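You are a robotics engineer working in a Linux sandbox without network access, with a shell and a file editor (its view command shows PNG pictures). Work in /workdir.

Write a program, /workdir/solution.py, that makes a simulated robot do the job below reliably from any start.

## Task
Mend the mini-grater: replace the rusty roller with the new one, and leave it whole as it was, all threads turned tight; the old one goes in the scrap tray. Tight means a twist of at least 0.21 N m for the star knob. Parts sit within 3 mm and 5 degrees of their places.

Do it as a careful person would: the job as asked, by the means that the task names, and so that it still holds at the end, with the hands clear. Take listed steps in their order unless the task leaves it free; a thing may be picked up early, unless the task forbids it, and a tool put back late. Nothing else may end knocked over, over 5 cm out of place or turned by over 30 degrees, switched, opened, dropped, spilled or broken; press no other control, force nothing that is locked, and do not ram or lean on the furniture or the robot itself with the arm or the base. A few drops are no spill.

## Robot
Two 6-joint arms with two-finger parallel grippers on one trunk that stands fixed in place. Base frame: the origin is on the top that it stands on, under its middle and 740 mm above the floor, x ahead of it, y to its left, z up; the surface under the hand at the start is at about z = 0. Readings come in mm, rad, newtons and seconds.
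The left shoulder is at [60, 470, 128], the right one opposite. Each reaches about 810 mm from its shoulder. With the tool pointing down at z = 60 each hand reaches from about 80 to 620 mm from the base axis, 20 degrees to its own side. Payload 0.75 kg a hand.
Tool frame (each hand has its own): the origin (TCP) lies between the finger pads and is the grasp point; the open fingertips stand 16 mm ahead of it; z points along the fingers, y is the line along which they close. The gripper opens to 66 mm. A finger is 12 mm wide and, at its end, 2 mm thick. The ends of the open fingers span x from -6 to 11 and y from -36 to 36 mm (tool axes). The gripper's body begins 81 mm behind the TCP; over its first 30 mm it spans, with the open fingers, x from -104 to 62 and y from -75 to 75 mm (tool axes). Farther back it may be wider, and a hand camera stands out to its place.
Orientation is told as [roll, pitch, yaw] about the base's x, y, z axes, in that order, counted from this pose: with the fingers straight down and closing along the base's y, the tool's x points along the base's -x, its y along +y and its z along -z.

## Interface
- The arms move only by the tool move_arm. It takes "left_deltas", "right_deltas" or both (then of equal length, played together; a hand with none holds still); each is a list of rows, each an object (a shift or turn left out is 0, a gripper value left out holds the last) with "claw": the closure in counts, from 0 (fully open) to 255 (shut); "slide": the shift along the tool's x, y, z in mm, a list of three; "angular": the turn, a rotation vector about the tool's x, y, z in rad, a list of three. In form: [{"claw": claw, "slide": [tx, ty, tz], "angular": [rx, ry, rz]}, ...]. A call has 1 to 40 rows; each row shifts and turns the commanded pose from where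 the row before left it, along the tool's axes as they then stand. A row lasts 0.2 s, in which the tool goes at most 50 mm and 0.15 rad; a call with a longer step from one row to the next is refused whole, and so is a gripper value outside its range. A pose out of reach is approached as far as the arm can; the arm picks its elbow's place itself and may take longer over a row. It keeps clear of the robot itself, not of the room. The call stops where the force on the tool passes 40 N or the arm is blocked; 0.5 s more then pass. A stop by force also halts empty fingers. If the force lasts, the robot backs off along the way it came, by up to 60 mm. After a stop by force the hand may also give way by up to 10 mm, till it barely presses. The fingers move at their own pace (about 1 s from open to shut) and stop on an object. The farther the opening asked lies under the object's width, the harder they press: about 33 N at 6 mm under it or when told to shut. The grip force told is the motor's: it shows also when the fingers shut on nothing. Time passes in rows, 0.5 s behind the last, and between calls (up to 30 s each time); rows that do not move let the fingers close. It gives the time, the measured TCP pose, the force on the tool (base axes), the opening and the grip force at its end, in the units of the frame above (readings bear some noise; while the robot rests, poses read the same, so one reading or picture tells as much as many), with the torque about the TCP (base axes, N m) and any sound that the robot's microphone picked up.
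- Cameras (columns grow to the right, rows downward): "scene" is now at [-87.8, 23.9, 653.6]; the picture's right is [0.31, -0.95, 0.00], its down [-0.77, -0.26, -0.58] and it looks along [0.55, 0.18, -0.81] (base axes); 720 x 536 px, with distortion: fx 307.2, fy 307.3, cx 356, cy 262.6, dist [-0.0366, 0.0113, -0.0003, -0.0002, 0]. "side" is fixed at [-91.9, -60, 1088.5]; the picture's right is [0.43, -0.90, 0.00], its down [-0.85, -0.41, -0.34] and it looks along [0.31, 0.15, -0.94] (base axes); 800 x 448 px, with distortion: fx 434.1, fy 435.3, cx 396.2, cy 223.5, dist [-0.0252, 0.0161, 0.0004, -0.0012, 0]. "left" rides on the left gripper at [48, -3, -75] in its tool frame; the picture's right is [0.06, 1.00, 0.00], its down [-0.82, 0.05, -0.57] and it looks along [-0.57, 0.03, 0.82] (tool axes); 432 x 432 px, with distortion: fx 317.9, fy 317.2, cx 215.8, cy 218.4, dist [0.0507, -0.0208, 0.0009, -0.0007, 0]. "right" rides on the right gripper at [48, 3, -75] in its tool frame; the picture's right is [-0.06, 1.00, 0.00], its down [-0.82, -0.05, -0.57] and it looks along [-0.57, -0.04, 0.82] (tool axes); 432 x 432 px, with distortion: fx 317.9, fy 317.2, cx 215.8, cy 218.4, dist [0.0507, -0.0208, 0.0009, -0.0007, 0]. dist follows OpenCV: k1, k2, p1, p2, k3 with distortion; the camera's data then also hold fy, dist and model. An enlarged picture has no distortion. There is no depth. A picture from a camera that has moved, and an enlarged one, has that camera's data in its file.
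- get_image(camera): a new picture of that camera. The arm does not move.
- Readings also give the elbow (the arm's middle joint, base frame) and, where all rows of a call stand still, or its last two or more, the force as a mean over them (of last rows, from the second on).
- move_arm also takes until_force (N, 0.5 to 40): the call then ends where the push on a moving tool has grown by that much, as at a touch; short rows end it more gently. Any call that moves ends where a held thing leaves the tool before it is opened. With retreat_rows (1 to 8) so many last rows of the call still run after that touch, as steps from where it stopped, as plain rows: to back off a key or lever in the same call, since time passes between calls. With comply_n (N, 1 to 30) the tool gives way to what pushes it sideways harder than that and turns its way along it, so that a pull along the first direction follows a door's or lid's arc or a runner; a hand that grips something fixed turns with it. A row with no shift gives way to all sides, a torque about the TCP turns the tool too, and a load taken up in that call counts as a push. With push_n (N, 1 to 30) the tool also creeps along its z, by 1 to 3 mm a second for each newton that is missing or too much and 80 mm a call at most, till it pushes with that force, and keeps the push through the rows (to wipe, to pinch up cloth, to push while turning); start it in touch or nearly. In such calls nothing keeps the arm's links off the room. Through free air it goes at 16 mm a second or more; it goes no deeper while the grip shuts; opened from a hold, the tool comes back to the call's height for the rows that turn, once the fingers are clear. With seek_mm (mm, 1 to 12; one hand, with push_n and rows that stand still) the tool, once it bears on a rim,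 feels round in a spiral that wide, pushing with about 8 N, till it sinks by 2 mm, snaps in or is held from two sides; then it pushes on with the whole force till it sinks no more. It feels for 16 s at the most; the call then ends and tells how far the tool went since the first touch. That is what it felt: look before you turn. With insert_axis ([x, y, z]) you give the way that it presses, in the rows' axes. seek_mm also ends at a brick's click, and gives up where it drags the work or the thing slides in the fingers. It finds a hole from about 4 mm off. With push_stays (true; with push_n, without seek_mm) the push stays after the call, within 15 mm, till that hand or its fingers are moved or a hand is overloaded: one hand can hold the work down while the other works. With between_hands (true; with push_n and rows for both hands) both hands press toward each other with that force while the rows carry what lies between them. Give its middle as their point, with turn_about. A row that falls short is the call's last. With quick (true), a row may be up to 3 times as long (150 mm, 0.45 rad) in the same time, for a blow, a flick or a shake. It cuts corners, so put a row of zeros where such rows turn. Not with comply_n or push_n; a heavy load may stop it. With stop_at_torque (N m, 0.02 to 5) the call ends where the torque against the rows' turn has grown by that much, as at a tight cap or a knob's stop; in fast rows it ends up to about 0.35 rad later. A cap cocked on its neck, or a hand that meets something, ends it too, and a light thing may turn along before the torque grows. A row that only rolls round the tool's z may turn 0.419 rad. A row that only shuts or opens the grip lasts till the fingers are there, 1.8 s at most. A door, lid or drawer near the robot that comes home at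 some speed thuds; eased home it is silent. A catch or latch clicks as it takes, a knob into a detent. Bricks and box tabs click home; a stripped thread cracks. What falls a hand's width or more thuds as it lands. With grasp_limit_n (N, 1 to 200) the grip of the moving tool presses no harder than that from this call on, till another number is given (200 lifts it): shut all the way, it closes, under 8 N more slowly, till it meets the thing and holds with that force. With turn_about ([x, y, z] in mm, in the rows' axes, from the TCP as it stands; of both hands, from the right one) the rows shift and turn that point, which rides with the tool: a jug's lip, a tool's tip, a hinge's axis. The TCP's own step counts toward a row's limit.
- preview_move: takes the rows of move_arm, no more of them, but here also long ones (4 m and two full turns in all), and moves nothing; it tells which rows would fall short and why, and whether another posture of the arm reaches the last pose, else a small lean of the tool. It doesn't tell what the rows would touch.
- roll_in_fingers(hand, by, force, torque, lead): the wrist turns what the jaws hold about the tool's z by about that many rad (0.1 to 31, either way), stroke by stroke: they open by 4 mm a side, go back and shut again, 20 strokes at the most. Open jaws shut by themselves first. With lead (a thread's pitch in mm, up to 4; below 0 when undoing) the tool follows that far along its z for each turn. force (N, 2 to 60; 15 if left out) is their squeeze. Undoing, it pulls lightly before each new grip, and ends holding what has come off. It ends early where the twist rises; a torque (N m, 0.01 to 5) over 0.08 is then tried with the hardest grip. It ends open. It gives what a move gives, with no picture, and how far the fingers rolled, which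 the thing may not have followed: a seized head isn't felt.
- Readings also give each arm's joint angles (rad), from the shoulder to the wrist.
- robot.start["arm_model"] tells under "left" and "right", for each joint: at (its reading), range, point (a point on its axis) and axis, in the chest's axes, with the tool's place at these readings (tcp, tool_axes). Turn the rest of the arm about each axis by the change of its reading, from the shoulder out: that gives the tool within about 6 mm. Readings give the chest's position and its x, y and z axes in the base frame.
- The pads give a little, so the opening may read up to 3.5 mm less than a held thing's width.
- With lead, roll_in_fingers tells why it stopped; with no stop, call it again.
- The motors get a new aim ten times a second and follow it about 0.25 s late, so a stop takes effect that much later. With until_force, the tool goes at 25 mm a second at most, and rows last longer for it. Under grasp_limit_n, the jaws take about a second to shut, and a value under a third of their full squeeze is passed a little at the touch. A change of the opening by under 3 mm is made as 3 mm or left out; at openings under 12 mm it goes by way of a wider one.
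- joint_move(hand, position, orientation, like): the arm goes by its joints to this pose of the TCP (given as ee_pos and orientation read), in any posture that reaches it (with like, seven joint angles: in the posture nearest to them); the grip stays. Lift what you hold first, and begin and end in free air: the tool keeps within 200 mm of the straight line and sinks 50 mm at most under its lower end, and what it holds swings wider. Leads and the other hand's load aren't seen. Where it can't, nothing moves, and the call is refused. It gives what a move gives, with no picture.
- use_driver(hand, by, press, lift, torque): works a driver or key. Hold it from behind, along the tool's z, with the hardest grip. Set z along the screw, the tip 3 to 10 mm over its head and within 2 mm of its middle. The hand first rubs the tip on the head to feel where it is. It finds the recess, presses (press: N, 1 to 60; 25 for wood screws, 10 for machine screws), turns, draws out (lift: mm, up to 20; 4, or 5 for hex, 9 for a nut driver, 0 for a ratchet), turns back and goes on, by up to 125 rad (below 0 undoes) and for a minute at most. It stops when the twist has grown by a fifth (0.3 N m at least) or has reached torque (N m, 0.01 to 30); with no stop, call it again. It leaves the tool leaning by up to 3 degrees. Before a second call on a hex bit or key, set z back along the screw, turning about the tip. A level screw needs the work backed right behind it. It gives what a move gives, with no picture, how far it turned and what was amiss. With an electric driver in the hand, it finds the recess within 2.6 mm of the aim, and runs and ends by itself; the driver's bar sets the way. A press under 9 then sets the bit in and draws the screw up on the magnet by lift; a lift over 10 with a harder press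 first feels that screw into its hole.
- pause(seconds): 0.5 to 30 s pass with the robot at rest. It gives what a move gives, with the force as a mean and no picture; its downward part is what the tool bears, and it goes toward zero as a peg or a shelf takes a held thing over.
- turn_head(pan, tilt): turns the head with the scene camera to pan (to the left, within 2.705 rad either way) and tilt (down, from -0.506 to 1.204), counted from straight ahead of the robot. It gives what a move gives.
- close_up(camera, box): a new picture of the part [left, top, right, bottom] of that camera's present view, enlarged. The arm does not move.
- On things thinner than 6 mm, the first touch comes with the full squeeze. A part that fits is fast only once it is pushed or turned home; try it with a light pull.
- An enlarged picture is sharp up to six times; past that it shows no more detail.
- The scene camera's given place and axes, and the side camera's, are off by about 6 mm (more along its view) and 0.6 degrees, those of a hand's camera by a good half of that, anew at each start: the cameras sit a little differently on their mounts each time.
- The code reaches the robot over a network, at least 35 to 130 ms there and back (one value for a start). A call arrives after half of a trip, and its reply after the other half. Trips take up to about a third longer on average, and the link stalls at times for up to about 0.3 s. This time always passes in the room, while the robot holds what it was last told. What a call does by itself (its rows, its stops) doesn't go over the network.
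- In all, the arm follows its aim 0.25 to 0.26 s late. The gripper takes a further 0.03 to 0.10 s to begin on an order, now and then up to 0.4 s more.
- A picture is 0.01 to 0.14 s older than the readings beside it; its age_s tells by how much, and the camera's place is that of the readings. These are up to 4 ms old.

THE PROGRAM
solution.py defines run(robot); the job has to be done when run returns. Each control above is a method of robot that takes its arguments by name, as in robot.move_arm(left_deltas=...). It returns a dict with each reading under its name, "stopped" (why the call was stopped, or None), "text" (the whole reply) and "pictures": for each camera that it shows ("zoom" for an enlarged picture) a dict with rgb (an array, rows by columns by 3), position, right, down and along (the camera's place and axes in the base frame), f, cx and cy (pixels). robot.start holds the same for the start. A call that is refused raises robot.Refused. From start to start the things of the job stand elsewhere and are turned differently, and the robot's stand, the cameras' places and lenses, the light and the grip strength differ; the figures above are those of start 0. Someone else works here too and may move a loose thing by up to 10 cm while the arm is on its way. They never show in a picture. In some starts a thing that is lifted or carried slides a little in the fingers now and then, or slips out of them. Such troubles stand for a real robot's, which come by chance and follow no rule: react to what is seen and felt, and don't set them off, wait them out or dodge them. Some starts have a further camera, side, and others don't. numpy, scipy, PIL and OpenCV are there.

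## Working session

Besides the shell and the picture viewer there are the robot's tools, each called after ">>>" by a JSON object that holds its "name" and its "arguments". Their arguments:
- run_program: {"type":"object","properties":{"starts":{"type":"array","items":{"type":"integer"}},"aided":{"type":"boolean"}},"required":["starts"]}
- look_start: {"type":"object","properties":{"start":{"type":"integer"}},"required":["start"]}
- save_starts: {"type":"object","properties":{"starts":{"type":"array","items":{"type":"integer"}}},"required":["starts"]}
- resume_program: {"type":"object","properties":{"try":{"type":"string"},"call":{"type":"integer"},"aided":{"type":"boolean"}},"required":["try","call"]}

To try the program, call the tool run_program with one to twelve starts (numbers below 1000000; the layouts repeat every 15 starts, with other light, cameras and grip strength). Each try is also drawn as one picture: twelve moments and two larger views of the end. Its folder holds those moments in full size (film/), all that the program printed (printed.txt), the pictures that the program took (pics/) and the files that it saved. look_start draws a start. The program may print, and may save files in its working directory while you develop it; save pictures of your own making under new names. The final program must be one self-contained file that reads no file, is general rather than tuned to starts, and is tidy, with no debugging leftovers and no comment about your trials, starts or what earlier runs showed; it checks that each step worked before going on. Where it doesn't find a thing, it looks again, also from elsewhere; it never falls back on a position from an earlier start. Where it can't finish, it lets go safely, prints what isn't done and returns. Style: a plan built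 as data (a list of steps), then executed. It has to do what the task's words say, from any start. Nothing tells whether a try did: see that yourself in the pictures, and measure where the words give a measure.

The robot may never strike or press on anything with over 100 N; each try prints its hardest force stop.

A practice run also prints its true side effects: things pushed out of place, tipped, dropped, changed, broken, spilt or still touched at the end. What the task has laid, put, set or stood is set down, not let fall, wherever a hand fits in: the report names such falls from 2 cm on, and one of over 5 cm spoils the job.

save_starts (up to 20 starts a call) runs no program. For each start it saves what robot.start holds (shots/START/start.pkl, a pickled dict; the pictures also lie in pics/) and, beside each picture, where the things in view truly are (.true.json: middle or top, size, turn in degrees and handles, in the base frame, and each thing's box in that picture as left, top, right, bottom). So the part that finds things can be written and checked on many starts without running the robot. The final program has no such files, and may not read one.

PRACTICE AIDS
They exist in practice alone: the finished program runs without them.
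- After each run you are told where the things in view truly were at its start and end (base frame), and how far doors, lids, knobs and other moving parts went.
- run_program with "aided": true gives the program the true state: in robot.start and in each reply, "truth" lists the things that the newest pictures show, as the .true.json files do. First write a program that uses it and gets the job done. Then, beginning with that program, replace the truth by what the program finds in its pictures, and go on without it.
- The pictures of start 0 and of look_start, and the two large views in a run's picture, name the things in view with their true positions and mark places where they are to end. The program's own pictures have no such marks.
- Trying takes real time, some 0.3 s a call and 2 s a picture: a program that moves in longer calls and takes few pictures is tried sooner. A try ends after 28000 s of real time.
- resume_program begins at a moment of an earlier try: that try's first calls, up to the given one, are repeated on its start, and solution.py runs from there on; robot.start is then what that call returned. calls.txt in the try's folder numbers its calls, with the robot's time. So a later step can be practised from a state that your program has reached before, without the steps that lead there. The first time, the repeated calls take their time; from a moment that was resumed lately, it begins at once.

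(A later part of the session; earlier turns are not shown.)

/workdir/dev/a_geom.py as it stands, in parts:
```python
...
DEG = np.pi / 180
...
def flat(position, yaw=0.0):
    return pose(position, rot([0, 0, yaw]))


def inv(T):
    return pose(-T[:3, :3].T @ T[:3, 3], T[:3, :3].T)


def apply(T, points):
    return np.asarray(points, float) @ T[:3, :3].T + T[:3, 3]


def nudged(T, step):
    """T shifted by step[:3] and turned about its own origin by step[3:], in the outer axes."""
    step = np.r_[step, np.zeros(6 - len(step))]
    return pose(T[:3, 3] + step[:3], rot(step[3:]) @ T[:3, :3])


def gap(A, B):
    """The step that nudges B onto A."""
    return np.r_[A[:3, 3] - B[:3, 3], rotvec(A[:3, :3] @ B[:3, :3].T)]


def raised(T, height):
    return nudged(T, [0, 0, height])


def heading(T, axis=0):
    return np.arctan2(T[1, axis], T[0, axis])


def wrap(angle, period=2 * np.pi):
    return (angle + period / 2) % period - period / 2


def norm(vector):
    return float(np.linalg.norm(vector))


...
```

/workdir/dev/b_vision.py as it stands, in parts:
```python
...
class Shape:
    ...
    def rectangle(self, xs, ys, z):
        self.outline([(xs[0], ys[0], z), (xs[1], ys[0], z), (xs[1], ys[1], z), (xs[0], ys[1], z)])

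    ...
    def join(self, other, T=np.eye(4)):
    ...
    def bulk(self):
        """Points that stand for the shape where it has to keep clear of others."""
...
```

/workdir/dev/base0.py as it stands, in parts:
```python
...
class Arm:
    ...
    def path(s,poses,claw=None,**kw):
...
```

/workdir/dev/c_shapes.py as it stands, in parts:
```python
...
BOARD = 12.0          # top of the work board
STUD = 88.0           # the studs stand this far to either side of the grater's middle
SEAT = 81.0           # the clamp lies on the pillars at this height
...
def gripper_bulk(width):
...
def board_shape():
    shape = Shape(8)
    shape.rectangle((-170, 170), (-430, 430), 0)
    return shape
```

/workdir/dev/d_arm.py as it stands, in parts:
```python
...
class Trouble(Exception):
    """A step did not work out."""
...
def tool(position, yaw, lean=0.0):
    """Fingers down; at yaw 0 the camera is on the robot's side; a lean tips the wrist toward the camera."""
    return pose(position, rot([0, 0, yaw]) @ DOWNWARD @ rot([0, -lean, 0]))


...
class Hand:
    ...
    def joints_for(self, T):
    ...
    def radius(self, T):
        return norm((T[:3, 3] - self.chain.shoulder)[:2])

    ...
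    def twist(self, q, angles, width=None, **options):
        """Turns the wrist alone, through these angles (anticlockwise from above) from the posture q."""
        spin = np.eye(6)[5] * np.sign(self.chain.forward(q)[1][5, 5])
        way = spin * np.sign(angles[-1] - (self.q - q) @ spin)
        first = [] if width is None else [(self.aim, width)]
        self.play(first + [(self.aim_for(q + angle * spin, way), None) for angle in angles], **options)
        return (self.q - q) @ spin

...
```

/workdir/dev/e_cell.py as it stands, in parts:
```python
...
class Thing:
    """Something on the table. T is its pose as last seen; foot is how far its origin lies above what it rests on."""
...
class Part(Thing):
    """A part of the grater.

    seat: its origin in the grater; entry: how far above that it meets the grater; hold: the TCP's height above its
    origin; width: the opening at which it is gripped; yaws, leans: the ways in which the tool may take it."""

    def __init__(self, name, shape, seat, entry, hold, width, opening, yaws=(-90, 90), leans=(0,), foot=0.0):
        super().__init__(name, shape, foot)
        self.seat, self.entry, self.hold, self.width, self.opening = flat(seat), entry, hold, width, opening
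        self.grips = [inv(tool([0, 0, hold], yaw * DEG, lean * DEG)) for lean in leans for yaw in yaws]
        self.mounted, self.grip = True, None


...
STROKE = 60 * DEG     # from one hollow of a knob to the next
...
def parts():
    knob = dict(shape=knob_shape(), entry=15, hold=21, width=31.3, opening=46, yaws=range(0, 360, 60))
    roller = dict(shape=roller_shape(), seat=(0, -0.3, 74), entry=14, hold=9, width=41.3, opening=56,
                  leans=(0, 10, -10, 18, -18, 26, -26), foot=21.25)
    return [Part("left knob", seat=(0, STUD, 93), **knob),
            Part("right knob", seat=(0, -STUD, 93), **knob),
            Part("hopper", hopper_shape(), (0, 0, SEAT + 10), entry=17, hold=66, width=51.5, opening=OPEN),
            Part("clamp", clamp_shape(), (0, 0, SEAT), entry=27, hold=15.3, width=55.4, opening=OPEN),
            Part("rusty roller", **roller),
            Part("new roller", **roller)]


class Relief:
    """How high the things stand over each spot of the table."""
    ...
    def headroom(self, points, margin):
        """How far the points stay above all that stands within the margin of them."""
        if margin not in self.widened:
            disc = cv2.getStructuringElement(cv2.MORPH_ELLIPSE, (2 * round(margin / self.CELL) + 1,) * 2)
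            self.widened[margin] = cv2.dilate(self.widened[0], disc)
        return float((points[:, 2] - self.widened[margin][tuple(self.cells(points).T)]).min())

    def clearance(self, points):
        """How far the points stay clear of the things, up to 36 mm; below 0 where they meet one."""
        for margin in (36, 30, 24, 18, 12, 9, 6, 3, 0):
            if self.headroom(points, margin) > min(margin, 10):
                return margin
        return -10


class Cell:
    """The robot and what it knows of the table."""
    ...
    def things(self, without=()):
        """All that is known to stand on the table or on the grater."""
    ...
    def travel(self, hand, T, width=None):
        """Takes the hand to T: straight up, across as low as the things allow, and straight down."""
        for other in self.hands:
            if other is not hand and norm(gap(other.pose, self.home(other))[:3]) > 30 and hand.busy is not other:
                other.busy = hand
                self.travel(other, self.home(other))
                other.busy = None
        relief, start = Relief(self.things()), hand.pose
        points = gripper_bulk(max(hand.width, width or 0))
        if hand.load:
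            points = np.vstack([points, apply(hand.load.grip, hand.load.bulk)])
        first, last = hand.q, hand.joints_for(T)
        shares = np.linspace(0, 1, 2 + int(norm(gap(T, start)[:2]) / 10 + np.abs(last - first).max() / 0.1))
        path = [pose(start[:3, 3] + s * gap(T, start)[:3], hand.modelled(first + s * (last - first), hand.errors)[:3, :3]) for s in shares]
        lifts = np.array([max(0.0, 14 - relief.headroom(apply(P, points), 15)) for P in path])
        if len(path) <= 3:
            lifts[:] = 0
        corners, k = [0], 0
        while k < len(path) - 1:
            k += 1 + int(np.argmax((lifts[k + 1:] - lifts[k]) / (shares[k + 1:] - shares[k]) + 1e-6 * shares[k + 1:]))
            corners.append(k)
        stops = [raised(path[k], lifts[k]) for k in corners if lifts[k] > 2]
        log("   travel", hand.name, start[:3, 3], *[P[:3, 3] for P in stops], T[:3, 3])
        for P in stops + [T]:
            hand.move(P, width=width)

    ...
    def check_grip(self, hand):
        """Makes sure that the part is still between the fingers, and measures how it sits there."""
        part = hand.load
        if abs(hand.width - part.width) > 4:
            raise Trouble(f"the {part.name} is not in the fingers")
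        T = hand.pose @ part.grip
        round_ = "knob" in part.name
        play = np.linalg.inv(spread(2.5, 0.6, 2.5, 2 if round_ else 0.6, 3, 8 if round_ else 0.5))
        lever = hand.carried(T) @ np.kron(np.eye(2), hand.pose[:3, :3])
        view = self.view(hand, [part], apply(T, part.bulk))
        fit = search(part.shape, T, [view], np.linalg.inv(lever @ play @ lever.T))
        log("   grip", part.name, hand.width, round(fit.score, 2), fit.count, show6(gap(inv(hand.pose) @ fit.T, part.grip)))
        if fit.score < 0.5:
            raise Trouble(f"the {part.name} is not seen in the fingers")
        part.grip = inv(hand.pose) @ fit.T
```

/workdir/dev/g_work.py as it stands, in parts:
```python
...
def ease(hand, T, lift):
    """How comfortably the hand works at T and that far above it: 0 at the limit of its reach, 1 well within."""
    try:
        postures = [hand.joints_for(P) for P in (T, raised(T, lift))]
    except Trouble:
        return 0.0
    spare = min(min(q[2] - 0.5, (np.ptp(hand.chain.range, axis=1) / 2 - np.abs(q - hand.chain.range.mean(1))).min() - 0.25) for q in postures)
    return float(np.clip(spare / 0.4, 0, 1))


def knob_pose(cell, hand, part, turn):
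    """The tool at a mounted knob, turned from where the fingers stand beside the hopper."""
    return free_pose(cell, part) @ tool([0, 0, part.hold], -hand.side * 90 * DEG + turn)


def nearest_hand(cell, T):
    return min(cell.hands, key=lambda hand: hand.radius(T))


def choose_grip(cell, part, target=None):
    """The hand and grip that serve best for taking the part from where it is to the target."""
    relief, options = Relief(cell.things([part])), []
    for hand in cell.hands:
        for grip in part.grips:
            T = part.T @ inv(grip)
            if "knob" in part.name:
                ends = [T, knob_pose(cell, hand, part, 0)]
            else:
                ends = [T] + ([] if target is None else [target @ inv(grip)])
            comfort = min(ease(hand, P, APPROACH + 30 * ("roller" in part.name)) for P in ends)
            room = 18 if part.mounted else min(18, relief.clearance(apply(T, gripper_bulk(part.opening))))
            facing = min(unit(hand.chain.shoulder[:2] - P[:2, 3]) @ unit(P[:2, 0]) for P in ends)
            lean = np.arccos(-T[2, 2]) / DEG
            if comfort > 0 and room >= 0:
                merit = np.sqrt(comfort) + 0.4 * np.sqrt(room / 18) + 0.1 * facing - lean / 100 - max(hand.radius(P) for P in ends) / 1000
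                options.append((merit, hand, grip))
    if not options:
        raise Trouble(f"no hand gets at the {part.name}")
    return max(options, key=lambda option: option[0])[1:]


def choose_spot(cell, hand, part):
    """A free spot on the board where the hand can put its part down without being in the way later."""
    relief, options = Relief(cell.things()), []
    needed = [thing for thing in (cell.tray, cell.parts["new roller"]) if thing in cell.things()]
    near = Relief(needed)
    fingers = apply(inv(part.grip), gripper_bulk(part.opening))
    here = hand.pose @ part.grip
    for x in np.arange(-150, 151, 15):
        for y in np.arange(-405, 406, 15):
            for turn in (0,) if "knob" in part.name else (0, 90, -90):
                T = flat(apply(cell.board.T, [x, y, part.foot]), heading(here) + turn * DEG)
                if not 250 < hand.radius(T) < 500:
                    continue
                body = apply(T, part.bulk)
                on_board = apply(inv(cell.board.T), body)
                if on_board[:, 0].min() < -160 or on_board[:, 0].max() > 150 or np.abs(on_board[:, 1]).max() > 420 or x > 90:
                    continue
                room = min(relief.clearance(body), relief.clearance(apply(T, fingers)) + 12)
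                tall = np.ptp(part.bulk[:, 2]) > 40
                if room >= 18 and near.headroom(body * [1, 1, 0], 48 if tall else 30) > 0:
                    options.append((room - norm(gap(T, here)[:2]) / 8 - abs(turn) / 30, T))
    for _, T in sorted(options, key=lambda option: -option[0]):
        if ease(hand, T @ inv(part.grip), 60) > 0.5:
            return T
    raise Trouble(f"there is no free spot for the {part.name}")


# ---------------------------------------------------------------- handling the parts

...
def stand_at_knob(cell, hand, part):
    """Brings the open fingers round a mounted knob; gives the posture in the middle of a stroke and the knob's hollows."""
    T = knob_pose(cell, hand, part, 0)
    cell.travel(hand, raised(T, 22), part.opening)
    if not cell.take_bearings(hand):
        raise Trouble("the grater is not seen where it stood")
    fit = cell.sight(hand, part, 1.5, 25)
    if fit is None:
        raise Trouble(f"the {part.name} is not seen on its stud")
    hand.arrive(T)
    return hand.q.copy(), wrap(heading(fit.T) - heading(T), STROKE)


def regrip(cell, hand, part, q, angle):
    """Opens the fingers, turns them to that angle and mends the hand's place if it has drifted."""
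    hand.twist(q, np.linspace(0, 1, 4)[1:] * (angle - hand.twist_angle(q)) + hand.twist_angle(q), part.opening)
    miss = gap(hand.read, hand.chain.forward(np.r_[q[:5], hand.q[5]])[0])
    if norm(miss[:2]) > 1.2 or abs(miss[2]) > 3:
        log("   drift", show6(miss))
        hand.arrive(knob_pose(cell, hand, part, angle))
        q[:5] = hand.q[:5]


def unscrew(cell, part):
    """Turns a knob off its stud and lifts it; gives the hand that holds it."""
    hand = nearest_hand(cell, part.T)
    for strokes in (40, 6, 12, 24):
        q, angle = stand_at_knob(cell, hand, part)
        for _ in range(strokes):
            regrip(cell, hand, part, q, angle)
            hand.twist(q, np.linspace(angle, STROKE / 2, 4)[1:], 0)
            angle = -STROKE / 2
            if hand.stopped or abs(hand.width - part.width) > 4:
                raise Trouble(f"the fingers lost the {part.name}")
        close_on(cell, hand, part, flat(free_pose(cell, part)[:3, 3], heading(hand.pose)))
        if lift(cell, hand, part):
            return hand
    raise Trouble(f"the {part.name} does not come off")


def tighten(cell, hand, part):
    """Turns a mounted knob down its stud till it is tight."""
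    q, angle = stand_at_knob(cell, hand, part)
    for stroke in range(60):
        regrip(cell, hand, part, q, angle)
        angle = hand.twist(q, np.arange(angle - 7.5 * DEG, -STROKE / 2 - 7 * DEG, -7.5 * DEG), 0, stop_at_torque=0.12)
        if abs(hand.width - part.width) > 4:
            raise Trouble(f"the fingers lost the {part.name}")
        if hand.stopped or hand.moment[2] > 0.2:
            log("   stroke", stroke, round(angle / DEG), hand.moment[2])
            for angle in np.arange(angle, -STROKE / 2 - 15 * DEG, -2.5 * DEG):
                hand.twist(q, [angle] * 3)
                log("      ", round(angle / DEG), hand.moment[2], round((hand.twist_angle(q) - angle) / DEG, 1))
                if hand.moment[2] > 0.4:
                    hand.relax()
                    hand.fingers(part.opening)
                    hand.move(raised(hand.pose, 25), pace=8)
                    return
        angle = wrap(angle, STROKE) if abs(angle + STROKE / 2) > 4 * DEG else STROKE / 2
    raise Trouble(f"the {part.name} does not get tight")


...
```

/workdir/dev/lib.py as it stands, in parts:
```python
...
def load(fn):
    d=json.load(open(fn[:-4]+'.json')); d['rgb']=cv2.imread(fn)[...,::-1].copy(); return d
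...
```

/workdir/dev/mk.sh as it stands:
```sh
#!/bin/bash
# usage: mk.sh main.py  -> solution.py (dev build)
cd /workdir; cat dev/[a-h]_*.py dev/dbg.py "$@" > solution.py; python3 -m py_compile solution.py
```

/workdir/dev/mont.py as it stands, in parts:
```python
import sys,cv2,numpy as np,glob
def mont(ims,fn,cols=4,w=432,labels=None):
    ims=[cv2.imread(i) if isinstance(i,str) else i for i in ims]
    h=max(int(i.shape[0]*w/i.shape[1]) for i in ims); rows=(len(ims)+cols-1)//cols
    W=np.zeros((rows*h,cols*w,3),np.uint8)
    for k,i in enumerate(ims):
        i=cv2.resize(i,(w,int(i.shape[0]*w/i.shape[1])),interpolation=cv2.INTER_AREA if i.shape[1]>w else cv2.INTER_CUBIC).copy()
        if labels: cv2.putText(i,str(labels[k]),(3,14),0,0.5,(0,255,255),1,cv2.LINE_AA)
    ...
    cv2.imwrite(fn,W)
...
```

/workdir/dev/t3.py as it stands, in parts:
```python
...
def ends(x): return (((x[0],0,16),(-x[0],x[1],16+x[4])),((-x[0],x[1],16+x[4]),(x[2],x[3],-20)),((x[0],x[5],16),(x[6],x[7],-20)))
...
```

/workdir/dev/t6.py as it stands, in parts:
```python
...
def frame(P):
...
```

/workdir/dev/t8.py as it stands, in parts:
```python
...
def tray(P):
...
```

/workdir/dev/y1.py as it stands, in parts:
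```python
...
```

```bash
cd /workdir; python3 - <<'E'
s=open('dev/g_work.py').read()
old=s[s.index("def choose_spot("):s.index("# ---------------------------------------------------------------- handling the parts")]
new='''def best_spot(cell, hand, part, grip, here, others):
    """The free spot on the board nearest to here where the hand can put the part down among the others."""
    relief, options = Relief(others), []
    needed = Relief([thing for thing in (cell.tray, cell.parts["new roller"]) if thing in others])
    fingers = apply(inv(grip), gripper_bulk(part.opening))
    berth = 48 if np.ptp(part.bulk[:, 2]) > 60 else 27
    for turn in (0,) if "knob" in part.name else (0, 90, -90):
        level = flat([0, 0, part.foot], heading(here, 1) + (turn - 90) * DEG - heading(cell.board.T))
        extent = np.abs(apply(level, part.bulk)).max(0) + 8
        for x in np.arange(extent[0] - BOARD_HALF[0], BOARD_HALF[0] - extent[0], 8):
            for y in np.arange(extent[1] - BOARD_HALF[1], BOARD_HALF[1] - extent[1], 12):
                T = cell.board.T @ nudged(level, [x, y, 0])
                if not 230 < hand.radius(T) < 520:
                    continue
                body = apply(T, part.bulk)
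                if relief.headroom(body * [1, 1, 0], 12) > 0:
                    room = min(30, relief.clearance(body), relief.clearance(apply(T, fingers)) + 6)
                    crowding = needed.headroom(body * [1, 1, 0], berth) < 0
                    behind = gap(T, here)[0] / 10 * (berth > 40)
                    if room >= 12:
                        options.append((2 * room - 40 * crowding - behind - norm(gap(T, here)[:2]) / 8 - abs(turn) / 10, T))
    for _, T in sorted(options, key=lambda option: -option[0]):
        if ease(hand, T @ inv(grip), 60) > 0.5:
            return T
    raise Trouble(f"there is no free spot for the {part.name}")


def choose_spot(cell, hand, part):
    """Where to park the held part; a knob leaves room for the large parts that come off after it."""
    others = cell.things()
    for later in (cell.parts["hopper"], cell.parts["clamp"]):
        if "knob" in part.name and later.mounted:
            ghost = Thing(later.name, later.shape)
            taker, grip = choose_grip(cell, later)
            ghost.T = best_spot(cell, taker, later, grip, later.T, others)
            others.append(ghost)
    return best_spot(cell, hand, part, part.grip, hand.pose @ part.grip, others)


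'''
s=s.replace(old,new).replace("norm(miss[:2]) > 1.2 or abs(miss[2]) > 3:","norm(miss[:2]) > 1.5 or abs(miss[2]) > 3.5:")
open('dev/g_work.py','w').write(s)
s=open('dev/c_shapes.py').read()
s=s.replace("STUD = 88.0 ","BOARD_HALF = 170, 430  # half its depth and width\nSTUD = 88.0 ").replace("shape.rectangle((-170, 170), (-430, 430), 0)","shape.rectangle(*[(-half, half) for half in BOARD_HALF], 0)")
open('dev/c_shapes.py','w').write(s)
s=open('dev/e_cell.py').read()
s=s.replace('''            k += 1 + int(np.argmax((lifts[k + 1:] - lifts[k]) / (shares[k + 1:] - shares[k]) + 1e-6 * shares[k + 1:]))
''','''            k = max(j for j in range(k + 1, len(path))
                    if np.all(lifts[k:j + 1] < np.interp(shares[k:j + 1], shares[[k, j]], lifts[[k, j]]) + 3))
''')
open('dev/e_cell.py','w').write(s)
E
cat > dev/t10.py <<'E'
import sys; sys.path.insert(0,'/workdir/dev')
from lib import *
import time
class R: pass
def truthof(n):
    d={}
    for t in json.load(open(f'/workdir/shots/{n}/pics/000_scene.true.json'))['things']:
        if 'centre' in t: d[t['name']]=t
    return d
def mkcell(n):
    r=R(); r.start=pickle.load(open(f'/workdir/shots/{n}/start.pkl','rb')); cell=Cell(r); t=truthof(n)
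    c=t['steel hopper']['centre']; G=flat([c[0],c[1],0])
    cell.frame.T=G; cell.board.T=G@flat([70,0,12]); cell.tray.T=G@flat([-20,270,12]); cell.rest.T=G@flat([0,-250,12])
    x=t['new roller']; cell.parts['new roller'].T=flat(x['centre'],(x['yaw']+90)*DEG); cell.things(); return cell
if __name__=='__main__':
  for n in range(15):
    cell=mkcell(n); G=cell.frame.T; out=[]; t0=time.time()
    for name in ('left knob','right knob','hopper','clamp'):
        p=cell.parts[name]
        if 'knob' in name: h=nearest_hand(cell,p.T); T=knob_pose(cell,h,p,0); p.grip=inv(T)@p.T
        else: h,p.grip=choose_grip(cell,p); T=p.T@inv(p.grip)
        h.q=h.joints_for(T); h.load=p; p.mounted=False
        S=choose_spot(cell,h,p); p.T=S; h.load=None
        room=Relief(cell.things([p])); out.append('%s %d,%d,%d r%d/%d'%(h.name[0],*gap(S,G)[:2],heading(S)/DEG if 'knob' not in name else 0,room.clearance(apply(S,p.bulk)),room.clearance(apply(S@inv(p.grip),gripper_bulk(p.opening)))))
    for name,tg in (('rusty roller',raised(cell.tray.T,25)),('new roller',G@flat([0,0,74]))):
        p=cell.parts[name]; h,g=choose_grip(cell,p,tg); T=p.T@inv(g); U=tg@inv(g)
        out.append('%s lean%d yaw%d room%d ease%.2f'%(h.name[0],np.arcsin(T[2,0])/DEG,heading(U,1)/DEG-90,Relief(cell.things([p])).clearance(apply(T,gripper_bulk(p.opening))),min(ease(h,T,66),ease(h,U,66))))
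    print(n,G[1,3],' | '.join(out),'%.0fs'%(time.time()-t0))
E
OMP_NUM_THREADS=1 python3 dev/t10.py
```

```text
0 20.0 l 36,384,0 r30/24 | r 84,-179,0 r36/30 | l 102,256,0 r30/36 | l 200,148,0 r36/30 | l lean0 yaw-90 room24 ease1.00 | r lean-9 yaw90 room18 ease1.00 3s
1 120.0 l 188,228,0 r36/36 | l -75,-143,0 r18/12 | l 190,76,0 r30/24 | l 104,268,0 r30/24 | l lean0 yaw-90 room24 ease0.77 | r lean-25 yaw90 room36 ease0.58 3s
2 120.0 l 188,228,0 r36/36 | l 188,300,0 r36/36 | l 190,76,0 r30/24 | l 104,268,0 r30/24 | l lean0 yaw-90 room24 ease0.77 | l lean0 yaw90 room18 ease0.34 3s
3 -30.0 l 84,180,0 r36/24 | r 12,-359,0 r30/36 | r 94,-260,0 r36/36 | r 200,-140,0 r36/24 | l lean-10 yaw-90 room24 ease0.96 | r lean0 yaw90 room6 ease0.64 3s
4 -80.0 l 84,180,0 r36/30 | r -75,-179,0 r30/24 | r 94,-248,0 r30/36 | r 200,-140,0 r36/24 | l lean-25 yaw-90 room3 ease0.94 | r lean9 yaw-90 room3 ease0.54 3s
5 -80.0 l 84,180,0 r36/30 | r -67,-167,0 r30/18 | r 94,-248,0 r30/36 | r 200,-140,0 r36/24 | l lean-25 yaw-90 room3 ease0.95 | r lean0 yaw-90 room18 ease0.37 3s
6 -30.0 l 84,180,0 r36/24 | r 12,-359,0 r30/36 | r 94,-260,0 r36/36 | r 200,-140,0 r36/24 | l lean-10 yaw-90 room24 ease0.96 | r lean0 yaw90 room36 ease0.85 3s
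7 -30.0 l 84,180,0 r36/24 | r 12,-359,0 r30/36 | r 94,-260,0 r36/36 | r 200,-140,0 r36/24 | l lean-10 yaw-90 room24 ease0.96 | r lean0 yaw90 room36 ease1.00 3s
8 120.0 l 188,228,0 r36/36 | l -75,-143,0 r18/12 | l 190,76,0 r30/24 | l 104,268,0 r30/24 | l lean0 yaw-90 room24 ease0.78 | r lean-25 yaw90 room9 ease0.58 3s
9 20.0 l 36,384,0 r30/24 | r 84,-179,0 r36/30 | l 102,256,0 r30/36 | l 200,148,0 r36/30 | l lean0 yaw-90 room24 ease1.00 | r lean-10 yaw90 room36 ease1.00 3s
10 120.0 l 188,228,0 r36/36 | l -75,-143,0 r18/12 | l 190,76,0 r30/24 | l 104,268,0 r30/24 | l lean0 yaw-90 room24 ease0.77 | r lean-25 yaw90 room24 ease0.58 3s
11 -30.0 l 84,180,0 r36/24 | r 12,-359,0 r30/36 | r 94,-260,0 r36/36 | r 200,-140,0 r36/24 | l lean-10 yaw-90 room24 ease0.96 | r lean0 yaw90 room30 ease1.00 3s
12 -30.0 l 84,180,0 r36/24 | r 12,-359,0 r30/36 | r 94,-260,0 r36/36 | r 200,-140,0 r36/24 | l lean-10 yaw-90 room24 ease0.96 | r lean10 yaw90 room6 ease0.49 3s
13 20.0 l 36,384,0 r30/24 | r -75,-179,0 r30/24 | l 102,256,0 r30/36 | l 200,148,0 r36/30 | l lean0 yaw-90 room24 ease1.00 | r lean-9 yaw90 room3 ease1.00 3s
14 -30.0 l 84,180,0 r36/24 | r 12,-359,0 r30/36 | r 94,-260,0 r36/36 | r 200,-140,0 r36/24 | l lean-10 yaw-90 room24 ease0.96 | r lean0 yaw90 room30 ease1.00 3s
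```

```bash
cd /workdir; python3 - <<'E'
s=open('dev/g_work.py').read()
s=s.replace("berth = 48 if np.ptp(part.bulk[:, 2]) > 60 else 27","berth = 48 if np.ptp(part.bulk[:, 2]) > 60 else 21").replace("room = min(30, relief.clearance(body)","room = min(24, relief.clearance(body)")
old=s[s.index("            room = 18 if part.mounted"):s.index("            facing = min(")]
s=s.replace(old,'''            room = min(18, *[relief.clearance(apply(P, gripper_bulk(part.opening))) for P in ends[:1 if "knob" in part.name else 2]])
''')
s=s.replace("merit = np.sqrt(comfort) + 0.4 * np.sqrt(room / 18)","merit = np.sqrt(comfort) + 0.6 * np.sqrt(room / 18)")
s=s.replace("(np.ptp(hand.chain.range, axis=1) / 2 - np.abs(q - hand.chain.range.mean(1))).min() - 0.25)","3 * (np.ptp(hand.chain.range, axis=1) / 2 - np.abs(q - hand.chain.range.mean(1))).min() - 0.4)")
open('dev/g_work.py','w').write(s)
s=open('dev/e_cell.py').read()
s=s.replace("leans=(0, 10, -10, 18, -18, 26, -26)","leans=range(-24, 25, 6)")
open('dev/e_cell.py','w').write(s)
s=open('dev/t10.py').read()
s=s.replace("min(ease(h,T,66),ease(h,U,66))))","min(ease(h,T,66),ease(h,U,66)))); p.mounted=False; p.T=tg")
open('dev/t10.py','w').write(s)
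E
OMP_NUM_THREADS=1 python3 dev/t10.py | sed -n '1,6p;9p;13,14p'; python3 -c "
import pickle;print(pickle.load(open('/workdir/shots/0/start.pkl','rb'))['arm_model']['left']['range'])"; dev/mk.sh dev/y1.py
```

```text
[[-3.05433, 3.05433], [-1.81514, 1.22173], [0.0, 0.0], [0.03491, 3.10669], [-3.05433, 3.05433], [-1.8326, 2.19911], [-3.05433, 3.05433]]Traceback (most recent call last):
  File "/workdir/dev/t10.py", line 23, in <module>
    S=choose_spot(cell,h,p); p.T=S; h.load=None
  File "/workdir/dev/g_work.py", line 83, in choose_spot
    taker, grip = choose_grip(cell, later)
                  ~~~~~~~~~~~^^^^^^^^^^^^^
  File "/workdir/dev/g_work.py", line 46, in choose_grip
    raise Trouble(f"no hand gets at the {part.name}")
lib.Trouble: no hand gets at the clamp
```

>>> {"name": "run_program", "arguments": {"starts": [0], "aided": true}}

```text
start 0: the program ran to its end; ended at 292 s after 123 calls; force stops 0; side effects: parut knob0 is still touched; picture: runs/032_start0/film.png
truly, at the start (base frame, mm): new roller middle [204.0, -208.0, 33.0], turned -163.0 degrees; red bearing clamp middle [265.0, 20.0, 86.0], turned -90.0 degrees; steel hopper middle [265.0, 20.0, 128.0], turned -90.0 degrees; star knob middle [265.0, 108.0, 104.0], turned -90.0 degrees; star knob middle [265.0, -68.0, 104.0], turned -90.0 degrees; rusty roller middle [266.0, 20.0, 74.0], turned -90.0 degrees; scrap tray top [245.0, 290.0, 16.0], turned -90.0 degrees; green grater frame middle [307.0, 20.0, 60.0], turned -90.0 degrees; roller rest middle [265.0, -230.0, 29.0], turned -90.0 degrees; beige work board middle [335.0, 20.0, 6.0], turned -90.0 degrees; scrap tray middle [245.0, 290.0, 25.0], turned -90.0 degrees
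truly, at the end (base frame, mm): new roller middle [204.0, -208.0, 33.0], turned -163.0 degrees; red bearing clamp middle [265.0, 20.0, 86.0], turned -90.0 degrees; steel hopper middle [265.0, 20.0, 128.0], turned -90.0 degrees; star knob middle [264.0, 109.0, 129.0], turned 167.0 degrees; star knob middle [265.0, -68.0, 104.0], turned -90.0 degrees; rusty roller middle [265.0, 20.0, 74.0], turned -90.0 degrees; scrap tray top [245.0, 290.0, 16.0], turned -90.0 degrees; green grater frame middle [307.0, 20.0, 60.0], turned -90.0 degrees; beige work board middle [335.0, 20.0, 6.0], turned -90.0 degrees; scrap tray middle [245.0, 290.0, 25.0], turned -90.0 degrees; roller rest middle [266.0, -230.0, 29.0], turned -90.0 degrees; grater leaflet middle [635.0, 260.0, 133.0], turned -90.0 degrees
== call 2 t 5.1 v 0 survey()
   travel left [297.7 331.3 283.4] [330. 260. 200.]
left mount [-4.1  -4.77  2.51  0.13  0.04 -0.03] [0.97, 0.93, 0.91]
   travel left [331.8 259.8 199.7] [245.69 121.64 240.  ]
   bearings left [244.3 123.5 238.2] 0.86 862 [-0.06 -1.23  0.75 -0.76 -0.31 -2.82]
   travel left [244.22 122.24 238.97] [265.69 151.64 200.  ]
   bearings left [265.99 151.76 200.31] 0.91 549 [-1.86  0.76 -0.36 -0.25 -0.03  0.3 ]
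   travel left [264.32 152.41 200.05] [265.69 121.64 200.  ]
   bearings left [264.8  121.41 197.54] 0.92 842 [ 0.27  0.09 -0.43 -0.2   0.03 -0.16]
   travel left [265.06 121.43 197.17] [300. 330. 280.]
   travel right [ 297.  -330.5  282.1] [ 330. -260.  200.]
right mount [ 1.6  -2.36 -1.54 -0.13 -0.06 -0.2 ] [0.99, 0.99, 1.0]
   travel right [ 331.6 -260.   200. ] [ 245.69 -120.    240.  ]
   bearings right [ 246.4 -122.4  238.9] 0.78 723 [-2.65 11.63  3.6   1.57 -3.19 -0.24]
   travel right [ 243.83 -110.77  242.56] [ 265.69 -150.    200.  ]
   bearings right [ 264.21 -149.53  202.63] 0.77 642 [ 0.34  0.01 -0.29 -0.01  0.33  0.21]
   travel right [ 264.33 -149.51  202.35] [ 265.69 -120.    200.  ]
   bearings right [ 265.92 -119.62  198.21] 0.91 867 [-0.42 -0.32 -0.38  0.28 -0.33  0.29]
== call 28 t 42.9 v 12 calibrate()
   travel right [ 265.49 -119.85  197.94] [ 300. -330.  280.]
   travel left [299.98 329.86 278.44] [265.69 109.64 143.  ]
   bearings left [266.44 110.97 142.37] 0.95 568 [ 0.38  0.28 -0.11 -0.    0.06  0.06]
   sight left knob 0.79 127 [ 0.11  0.52  0.36  1.4  -0.47  0.28]
   lined up in 1 [-0.04  0.53  0.19 -0.19 -0.05]
   drift [ 1.03 -0.51  3.6  -0.32 -0.38 -0.05]
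   lined up in 1 [-0.12 -0.5  -0.09  0.07 -0.25]
   drift [ 0.1  -0.7   3.8  -0.33 -0.03  0.07]
   lined up in 0 [-0.12  0.3   0.13  0.01  0.15]
   draw -0.1,0.1,6.1|-10 -0.6,0.7,10.8|-9 -0.3,0.6,16.4|-8
   grip left knob 31.0 0.72 117 [  0.55  -0.15  -1.96   0.06   0.78 -17.31]
TROUBLE no hand gets at the clamp
```

```bash
cd /workdir; python3 - <<'E'
s=open('dev/g_work.py').read()
s=s.replace('''            taker, grip = choose_grip(cell, later)
''','''            taker = nearest_hand(cell, later.T)
            grip = inv(tool([0, 0, later.hold], -taker.side * 90 * DEG))
''')
s=s.replace('''    """Brings the open fingers round a mounted knob; gives the posture in the middle of a stroke and the knob's hollows."""''','''    """Brings the open fingers round a mounted knob; gives the posture in the middle of a stroke."""''')
s=s.replace("    return hand.q.copy(), wrap(heading(fit.T) - heading(T), STROKE)\n","    return hand.q.copy()\n")
s=s.replace('''        q, angle = stand_at_knob(cell, hand, part)
        for _ in range(strokes):
            regrip(cell, hand, part, q, angle)
            hand.twist(q, np.linspace(angle, STROKE / 2, 4)[1:], 0)
            angle = -STROKE / 2
''','''        q = stand_at_knob(cell, hand, part)
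        for _ in range(strokes):
            regrip(cell, hand, part, q, -STROKE / 2)
            hand.twist(q, np.linspace(-STROKE / 2, STROKE / 2, 4)[1:], 0)
''')
s=s.replace('''    q, angle = stand_at_knob(cell, hand, part)
    for stroke in range(60):
        regrip(cell, hand, part, q, angle)
        angle = hand.twist(q, np.arange(angle - 7.5 * DEG, -STROKE / 2 - 7 * DEG, -7.5 * DEG), 0, stop_at_torque=0.12)
''','''    q = stand_at_knob(cell, hand, part)
    for stroke in range(60):
        regrip(cell, hand, part, q, STROKE / 2)
        angle = hand.twist(q, np.linspace(STROKE / 2, -STROKE / 2, 9)[1:], 0, stop_at_torque=0.12)
''')
s=s.replace("        angle = wrap(angle, STROKE) if abs(angle + STROKE / 2) > 4 * DEG else STROKE / 2\n","")
open('dev/g_work.py','w').write(s)
s=open('dev/e_cell.py').read()
s=s.replace("3, 8 if round_ else 0.5)","3, 20 if round_ else 0.5)")
open('dev/e_cell.py','w').write(s)
E
OMP_NUM_THREADS=1 python3 dev/t10.py | sed -n '1,6p;9p;13,14p'; dev/mk.sh dev/y1.py
```

```text
0 20.0 l -3,156,0 r18/9 | r 68,-167,0 r24/18 | l 102,244,0 r24/36 | l 200,124,0 r36/18 | l lean0 yaw-90 room24 ease1.00 | r lean-6 yaw90 room18 ease1.00 3s
1 120.0 l -3,156,0 r18/6 | l -75,-143,0 r18/12 | l 102,244,0 r24/36 | l 200,100,0 r36/18 | l lean0 yaw-90 room24 ease1.00 | r lean24 yaw-90 room36 ease0.56 3s
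2 120.0 l -3,156,0 r18/6 | l 212,252,0 r36/36 | l 102,244,0 r24/36 | l 200,100,0 r30/18 | l lean0 yaw-90 room24 ease1.00 | l lean-5 yaw90 room12 ease1.00 3s
3 -30.0 l 68,168,0 r36/18 | r -3,-155,0 r18/6 | r 86,-248,0 r24/36 | r 192,-140,0 r24/18 | l lean-6 yaw-90 room24 ease1.00 | r lean0 yaw90 room6 ease1.00 3s
4 -80.0 l 60,168,0 r30/18 | r -67,-167,0 r30/18 | r 86,-248,0 r24/36 | r 200,-128,0 r36/18 | l lean-18 yaw-90 room18 ease0.95 | r lean0 yaw-90 room3 ease1.00 3s
5 -80.0 l 60,168,0 r30/18 | r -67,-167,0 r30/18 | r 86,-248,0 r24/36 | r 200,-128,0 r36/18 | l lean-18 yaw-90 room18 ease0.96 | r lean0 yaw-90 room18 ease1.00 3s
8 120.0 l -3,156,0 r18/6 | l -75,-143,0 r18/12 | l 102,244,0 r24/36 | l 200,100,0 r36/18 | l lean0 yaw-90 room24 ease1.00 | l lean-24 yaw-90 room9 ease0.82 3s
12 -30.0 l 68,168,0 r36/18 | r -3,-155,0 r18/6 | r 86,-248,0 r24/36 | r 192,-140,0 r24/18 | l lean-6 yaw-90 room24 ease1.00 | r lean0 yaw-90 room6 ease1.00 3s
13 20.0 l -3,156,0 r18/9 | r -67,-167,0 r24/18 | l 102,244,0 r24/36 | l 200,124,0 r36/18 | l lean0 yaw-90 room24 ease1.00 | r lean-6 yaw90 room3 ease1.00 3s
```

```bash
cd /workdir; python3 - <<'E'
s=open('dev/g_work.py').read()
s=s.replace('for turn in (0,) if "knob" in part.name else (0, 90, -90):','for turn in (0, 30, -30) if "knob" in part.name else (0, 90, -90):')
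s=s.replace("- lean / 100 - max(","- lean / 100 - abs(grip[0, 3] - part.hold * grip[0, 2] * -1) / 200 - max(".replace("abs(grip[0, 3] - part.hold * grip[0, 2] * -1)","abs(inv(grip)[1, 3])"))
open('dev/g_work.py','w').write(s)
s=open('dev/e_cell.py').read()
s=s.replace("leans=(0,), foot=0.0):","leans=(0,), shifts=(0,), foot=0.0):")
s=s.replace("[inv(tool([0, 0, hold], yaw * DEG, lean * DEG)) for lean in leans for yaw in yaws]","[inv(tool([0, y, hold], yaw * DEG, lean * DEG)) for y in shifts for lean in leans for yaw in yaws]")
s=s.replace("opening=56,\n                  leans=range(-24, 25, 6),","opening=54,\n                  leans=range(-24, 25, 6), shifts=(-18, -3, 12),")
s=s.replace("yaws, leans: the ways","yaws, leans, shifts: the ways")
open('dev/e_cell.py','w').write(s)
E
OMP_NUM_THREADS=1 python3 dev/t10.py | sed -n '1,6p;9p;13,14p'; dev/mk.sh dev/y1.py
```

```text
0 20.0 l -3,156,0 r18/9 | r 68,-167,0 r24/18 | l 102,244,0 r24/36 | l 200,124,0 r36/18 | l lean0 yaw-90 room24 ease1.00 | r lean0 yaw90 room24 ease0.90 5s
1 120.0 l -77,158,0 r24/12 | l -75,-143,0 r18/12 | l 102,244,0 r24/36 | l 200,100,0 r36/18 | l lean0 yaw-90 room24 ease1.00 | r lean24 yaw-90 room36 ease0.64 6s
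2 120.0 l -77,158,0 r24/12 | l 212,252,0 r36/36 | l 102,244,0 r24/36 | l 200,100,0 r30/18 | l lean0 yaw-90 room24 ease1.00 | l lean-5 yaw90 room18 ease1.00 6s
3 -30.0 l 68,168,0 r36/18 | r -3,-155,0 r18/6 | r 86,-248,0 r24/36 | r 192,-140,0 r24/18 | l lean-6 yaw-90 room24 ease1.00 | r lean0 yaw90 room6 ease1.00 5s
4 -80.0 l 60,168,0 r30/18 | r -67,-167,0 r30/18 | r 86,-248,0 r24/36 | r 200,-128,0 r36/18 | l lean-12 yaw-90 room12 ease0.72 | r lean0 yaw-90 room6 ease1.00 6s
5 -80.0 l 60,168,0 r30/18 | r -67,-167,0 r30/18 | r 86,-248,0 r24/36 | r 200,-128,0 r36/18 | l lean-12 yaw-90 room12 ease0.73 | r lean0 yaw-90 room18 ease1.00 6s
8 120.0 l -77,158,0 r24/12 | l -75,-143,0 r18/12 | l 102,244,0 r24/36 | l 200,100,0 r36/18 | l lean0 yaw-90 room24 ease1.00 | r lean-24 yaw90 room18 ease0.98 6s
12 -30.0 l 68,168,0 r36/18 | r -3,-155,0 r18/6 | r 86,-248,0 r24/36 | r 192,-140,0 r24/18 | l lean-6 yaw-90 room24 ease1.00 | r lean0 yaw-90 room6 ease1.00 6s
13 20.0 l -3,156,0 r18/9 | r -67,-167,0 r24/18 | l 102,244,0 r24/36 | l 200,124,0 r36/18 | l lean0 yaw-90 room24 ease1.00 | r lean0 yaw90 room6 ease0.90 5s
```

>>> {"name": "run_program", "arguments": {"starts": [0], "aided": true}}

```text
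start 0: the program ran to its end; ended at 1476 s after 730 calls; force stops 0; side effects: none; picture: runs/033_start0/film.png
truly, at the start (base frame, mm): new roller middle [204.0, -208.0, 33.0], turned -163.0 degrees; red bearing clamp middle [265.0, 20.0, 86.0], turned -90.0 degrees; steel hopper middle [265.0, 20.0, 128.0], turned -90.0 degrees; star knob middle [265.0, 108.0, 104.0], turned -90.0 degrees; star knob middle [265.0, -68.0, 104.0], turned -90.0 degrees; rusty roller middle [266.0, 20.0, 74.0], turned -90.0 degrees; scrap tray top [245.0, 290.0, 16.0], turned -90.0 degrees; green grater frame middle [307.0, 20.0, 60.0], turned -90.0 degrees; roller rest middle [265.0, -230.0, 29.0], turned -90.0 degrees; beige work board middle [335.0, 20.0, 6.0], turned -90.0 degrees; scrap tray middle [245.0, 290.0, 25.0], turned -90.0 degrees
truly, at the end (base frame, mm): new roller middle [265.0, 22.0, 74.0], turned -90.0 degrees; red bearing clamp middle [265.0, 21.0, 85.0], turned -90.0 degrees; steel hopper middle [265.0, 21.0, 128.0], turned -90.0 degrees; star knob middle [265.0, 108.0, 104.0], turned 5.0 degrees; star knob middle [264.0, -68.0, 104.0], turned 169.0 degrees; rusty roller middle [249.0, 288.0, 37.0], turned -90.0 degrees; scrap tray top [245.0, 290.0, 16.0], turned -90.0 degrees; scrap tray middle [245.0, 290.0, 25.0], turned -90.0 degrees; roller rest middle [266.0, -229.0, 29.0], turned -90.0 degrees; grater leaflet middle [635.0, 260.0, 133.0], turned -90.0 degrees; green grater frame middle [307.0, 20.0, 60.0], turned -90.0 degrees; beige work board middle [335.0, 20.0, 6.0], turned -90.0 degrees
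 now the measured one
   stroke 35 8 -0.23
       8 -0.15 0.3
       6 0.2 1.8
       3 0.23 1.7
       1 0.19 2.1
       -2 0.26 2.0
       -4 0.27 2.1
       -7 0.31 2.3
       -9 0.4 2.2
       -12 0.36 2.6
       -14 0.42 2.8
== call 609 t 1164.5 v 77 screw_tight('left knob',)
   travel left [265.97 109.93 149.98] [300. 330. 280.]
   travel right [ 298.65 -332.23  280.07] [ 325.55 -141.95   75.38] [ 325.55 -141.95   68.41]
   sight right knob 0.84 126 [ 0.47  0.33 -0.2  -0.21  0.85  0.19]
   lined up in 0 [-0.86 -0.04 -0.06  0.11 -0.07]
   at [ 0.71 -0.12 -0.99 -0.05 -0.02  0.07]
   draw -0.7,-0.2,7.4|-9 -0.7,-0.0,13.4|-9
   grip right knob 31.7 0.81 119 [ 0.95 -0.42 -1.41  0.11  2.17  0.18]
   travel right [ 326.36 -142.13   44.17] [ 326.36 -142.13   51.07] [ 317.6  -131.26   98.49] [282.55 -87.8  139.19] [265.02 -66.08 153.7 ] [265.02 -66.08 151.14]
   bearings right [264.14 -66.24 154.14] 0.81 368 [ 0.18 -0.23  0.1  -0.49  0.22  0.34]
   grip right knob 31.7 0.79 119 [ 0.62  0.73  0.    0.06 -0.28  0.27]
   lined up in 1 [-0.11  0.37 -0.06  0.09  0.05]
   bearings right [265.34 -65.57 139.31] 0.77 326 [-0.07  0.07 -0.25 -0.11  0.01  0.14]
   grip right knob 31.7 0.81 119 [-0.41 -0.09 -0.29  0.02 -0.27  0.18]
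   lined up in 0 [ 0.12 -0.07 -0.21 -0.03  0.15]
   sink [ 0.14  0.02 -2.93 -0.12  0.09 -0.06] 0.3
   grip right knob 31.7 0.73 118 [0.87 0.31 0.13 0.1  1.91 0.08]
   lower 0.1,-0.5,0.8|3 0.3,-0.7,0.9|22
   seated 0.8869755973451134
   bearings right [267.1  -64.89 157.08] 0.9 549 [-0.01 -0.82  0.37  0.27 -0.11 -0.04]
   sight right knob 0.8 119 [-0.56 -0.99  8.3  -2.51  1.96  0.31]
== call 638 t 1201.0 v 86 put_on('right knob',)
   travel right [267.1  -65.65 157.46] [267.1  -65.65 162.35] [265.69 -66.36 143.  ]
   bearings right [266.15 -66.69 139.38] 0.87 494 [ 0.3   0.48  0.33  0.16  0.23 -0.17]
   sight right knob 0.71 127 [-0.03 -0.62  8.06 -1.81  1.23  0.42]
   lined up in 0 [-0.06 -0.38  0.12 -0.05 -0.15]
   stop: stopped in row 6 (right hand): the torque grew by the amount asked; the commanded pose is now the measured one
   stroke 35 4 -0.21
       4 -0.17 0.5
       2 0.18 1.9
       -1 0.29 1.5
       -3 0.28 1.9
       -6 0.37 1.9
       -8 0.36 2.1
       -11 0.41 2.5
== call 727 t 1470.2 v 88 screw_tight('right knob',)
   travel right [265.11 -66.42 153.44] [ 300. -330.  280.]
   travel left [296.69 330.23 279.06] [300. 330. 280.]
   travel right [ 301.85 -331.86  280.12] [ 300. -330.  280.]
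== call 730 t 1475.6 v 88 clear_away()
```

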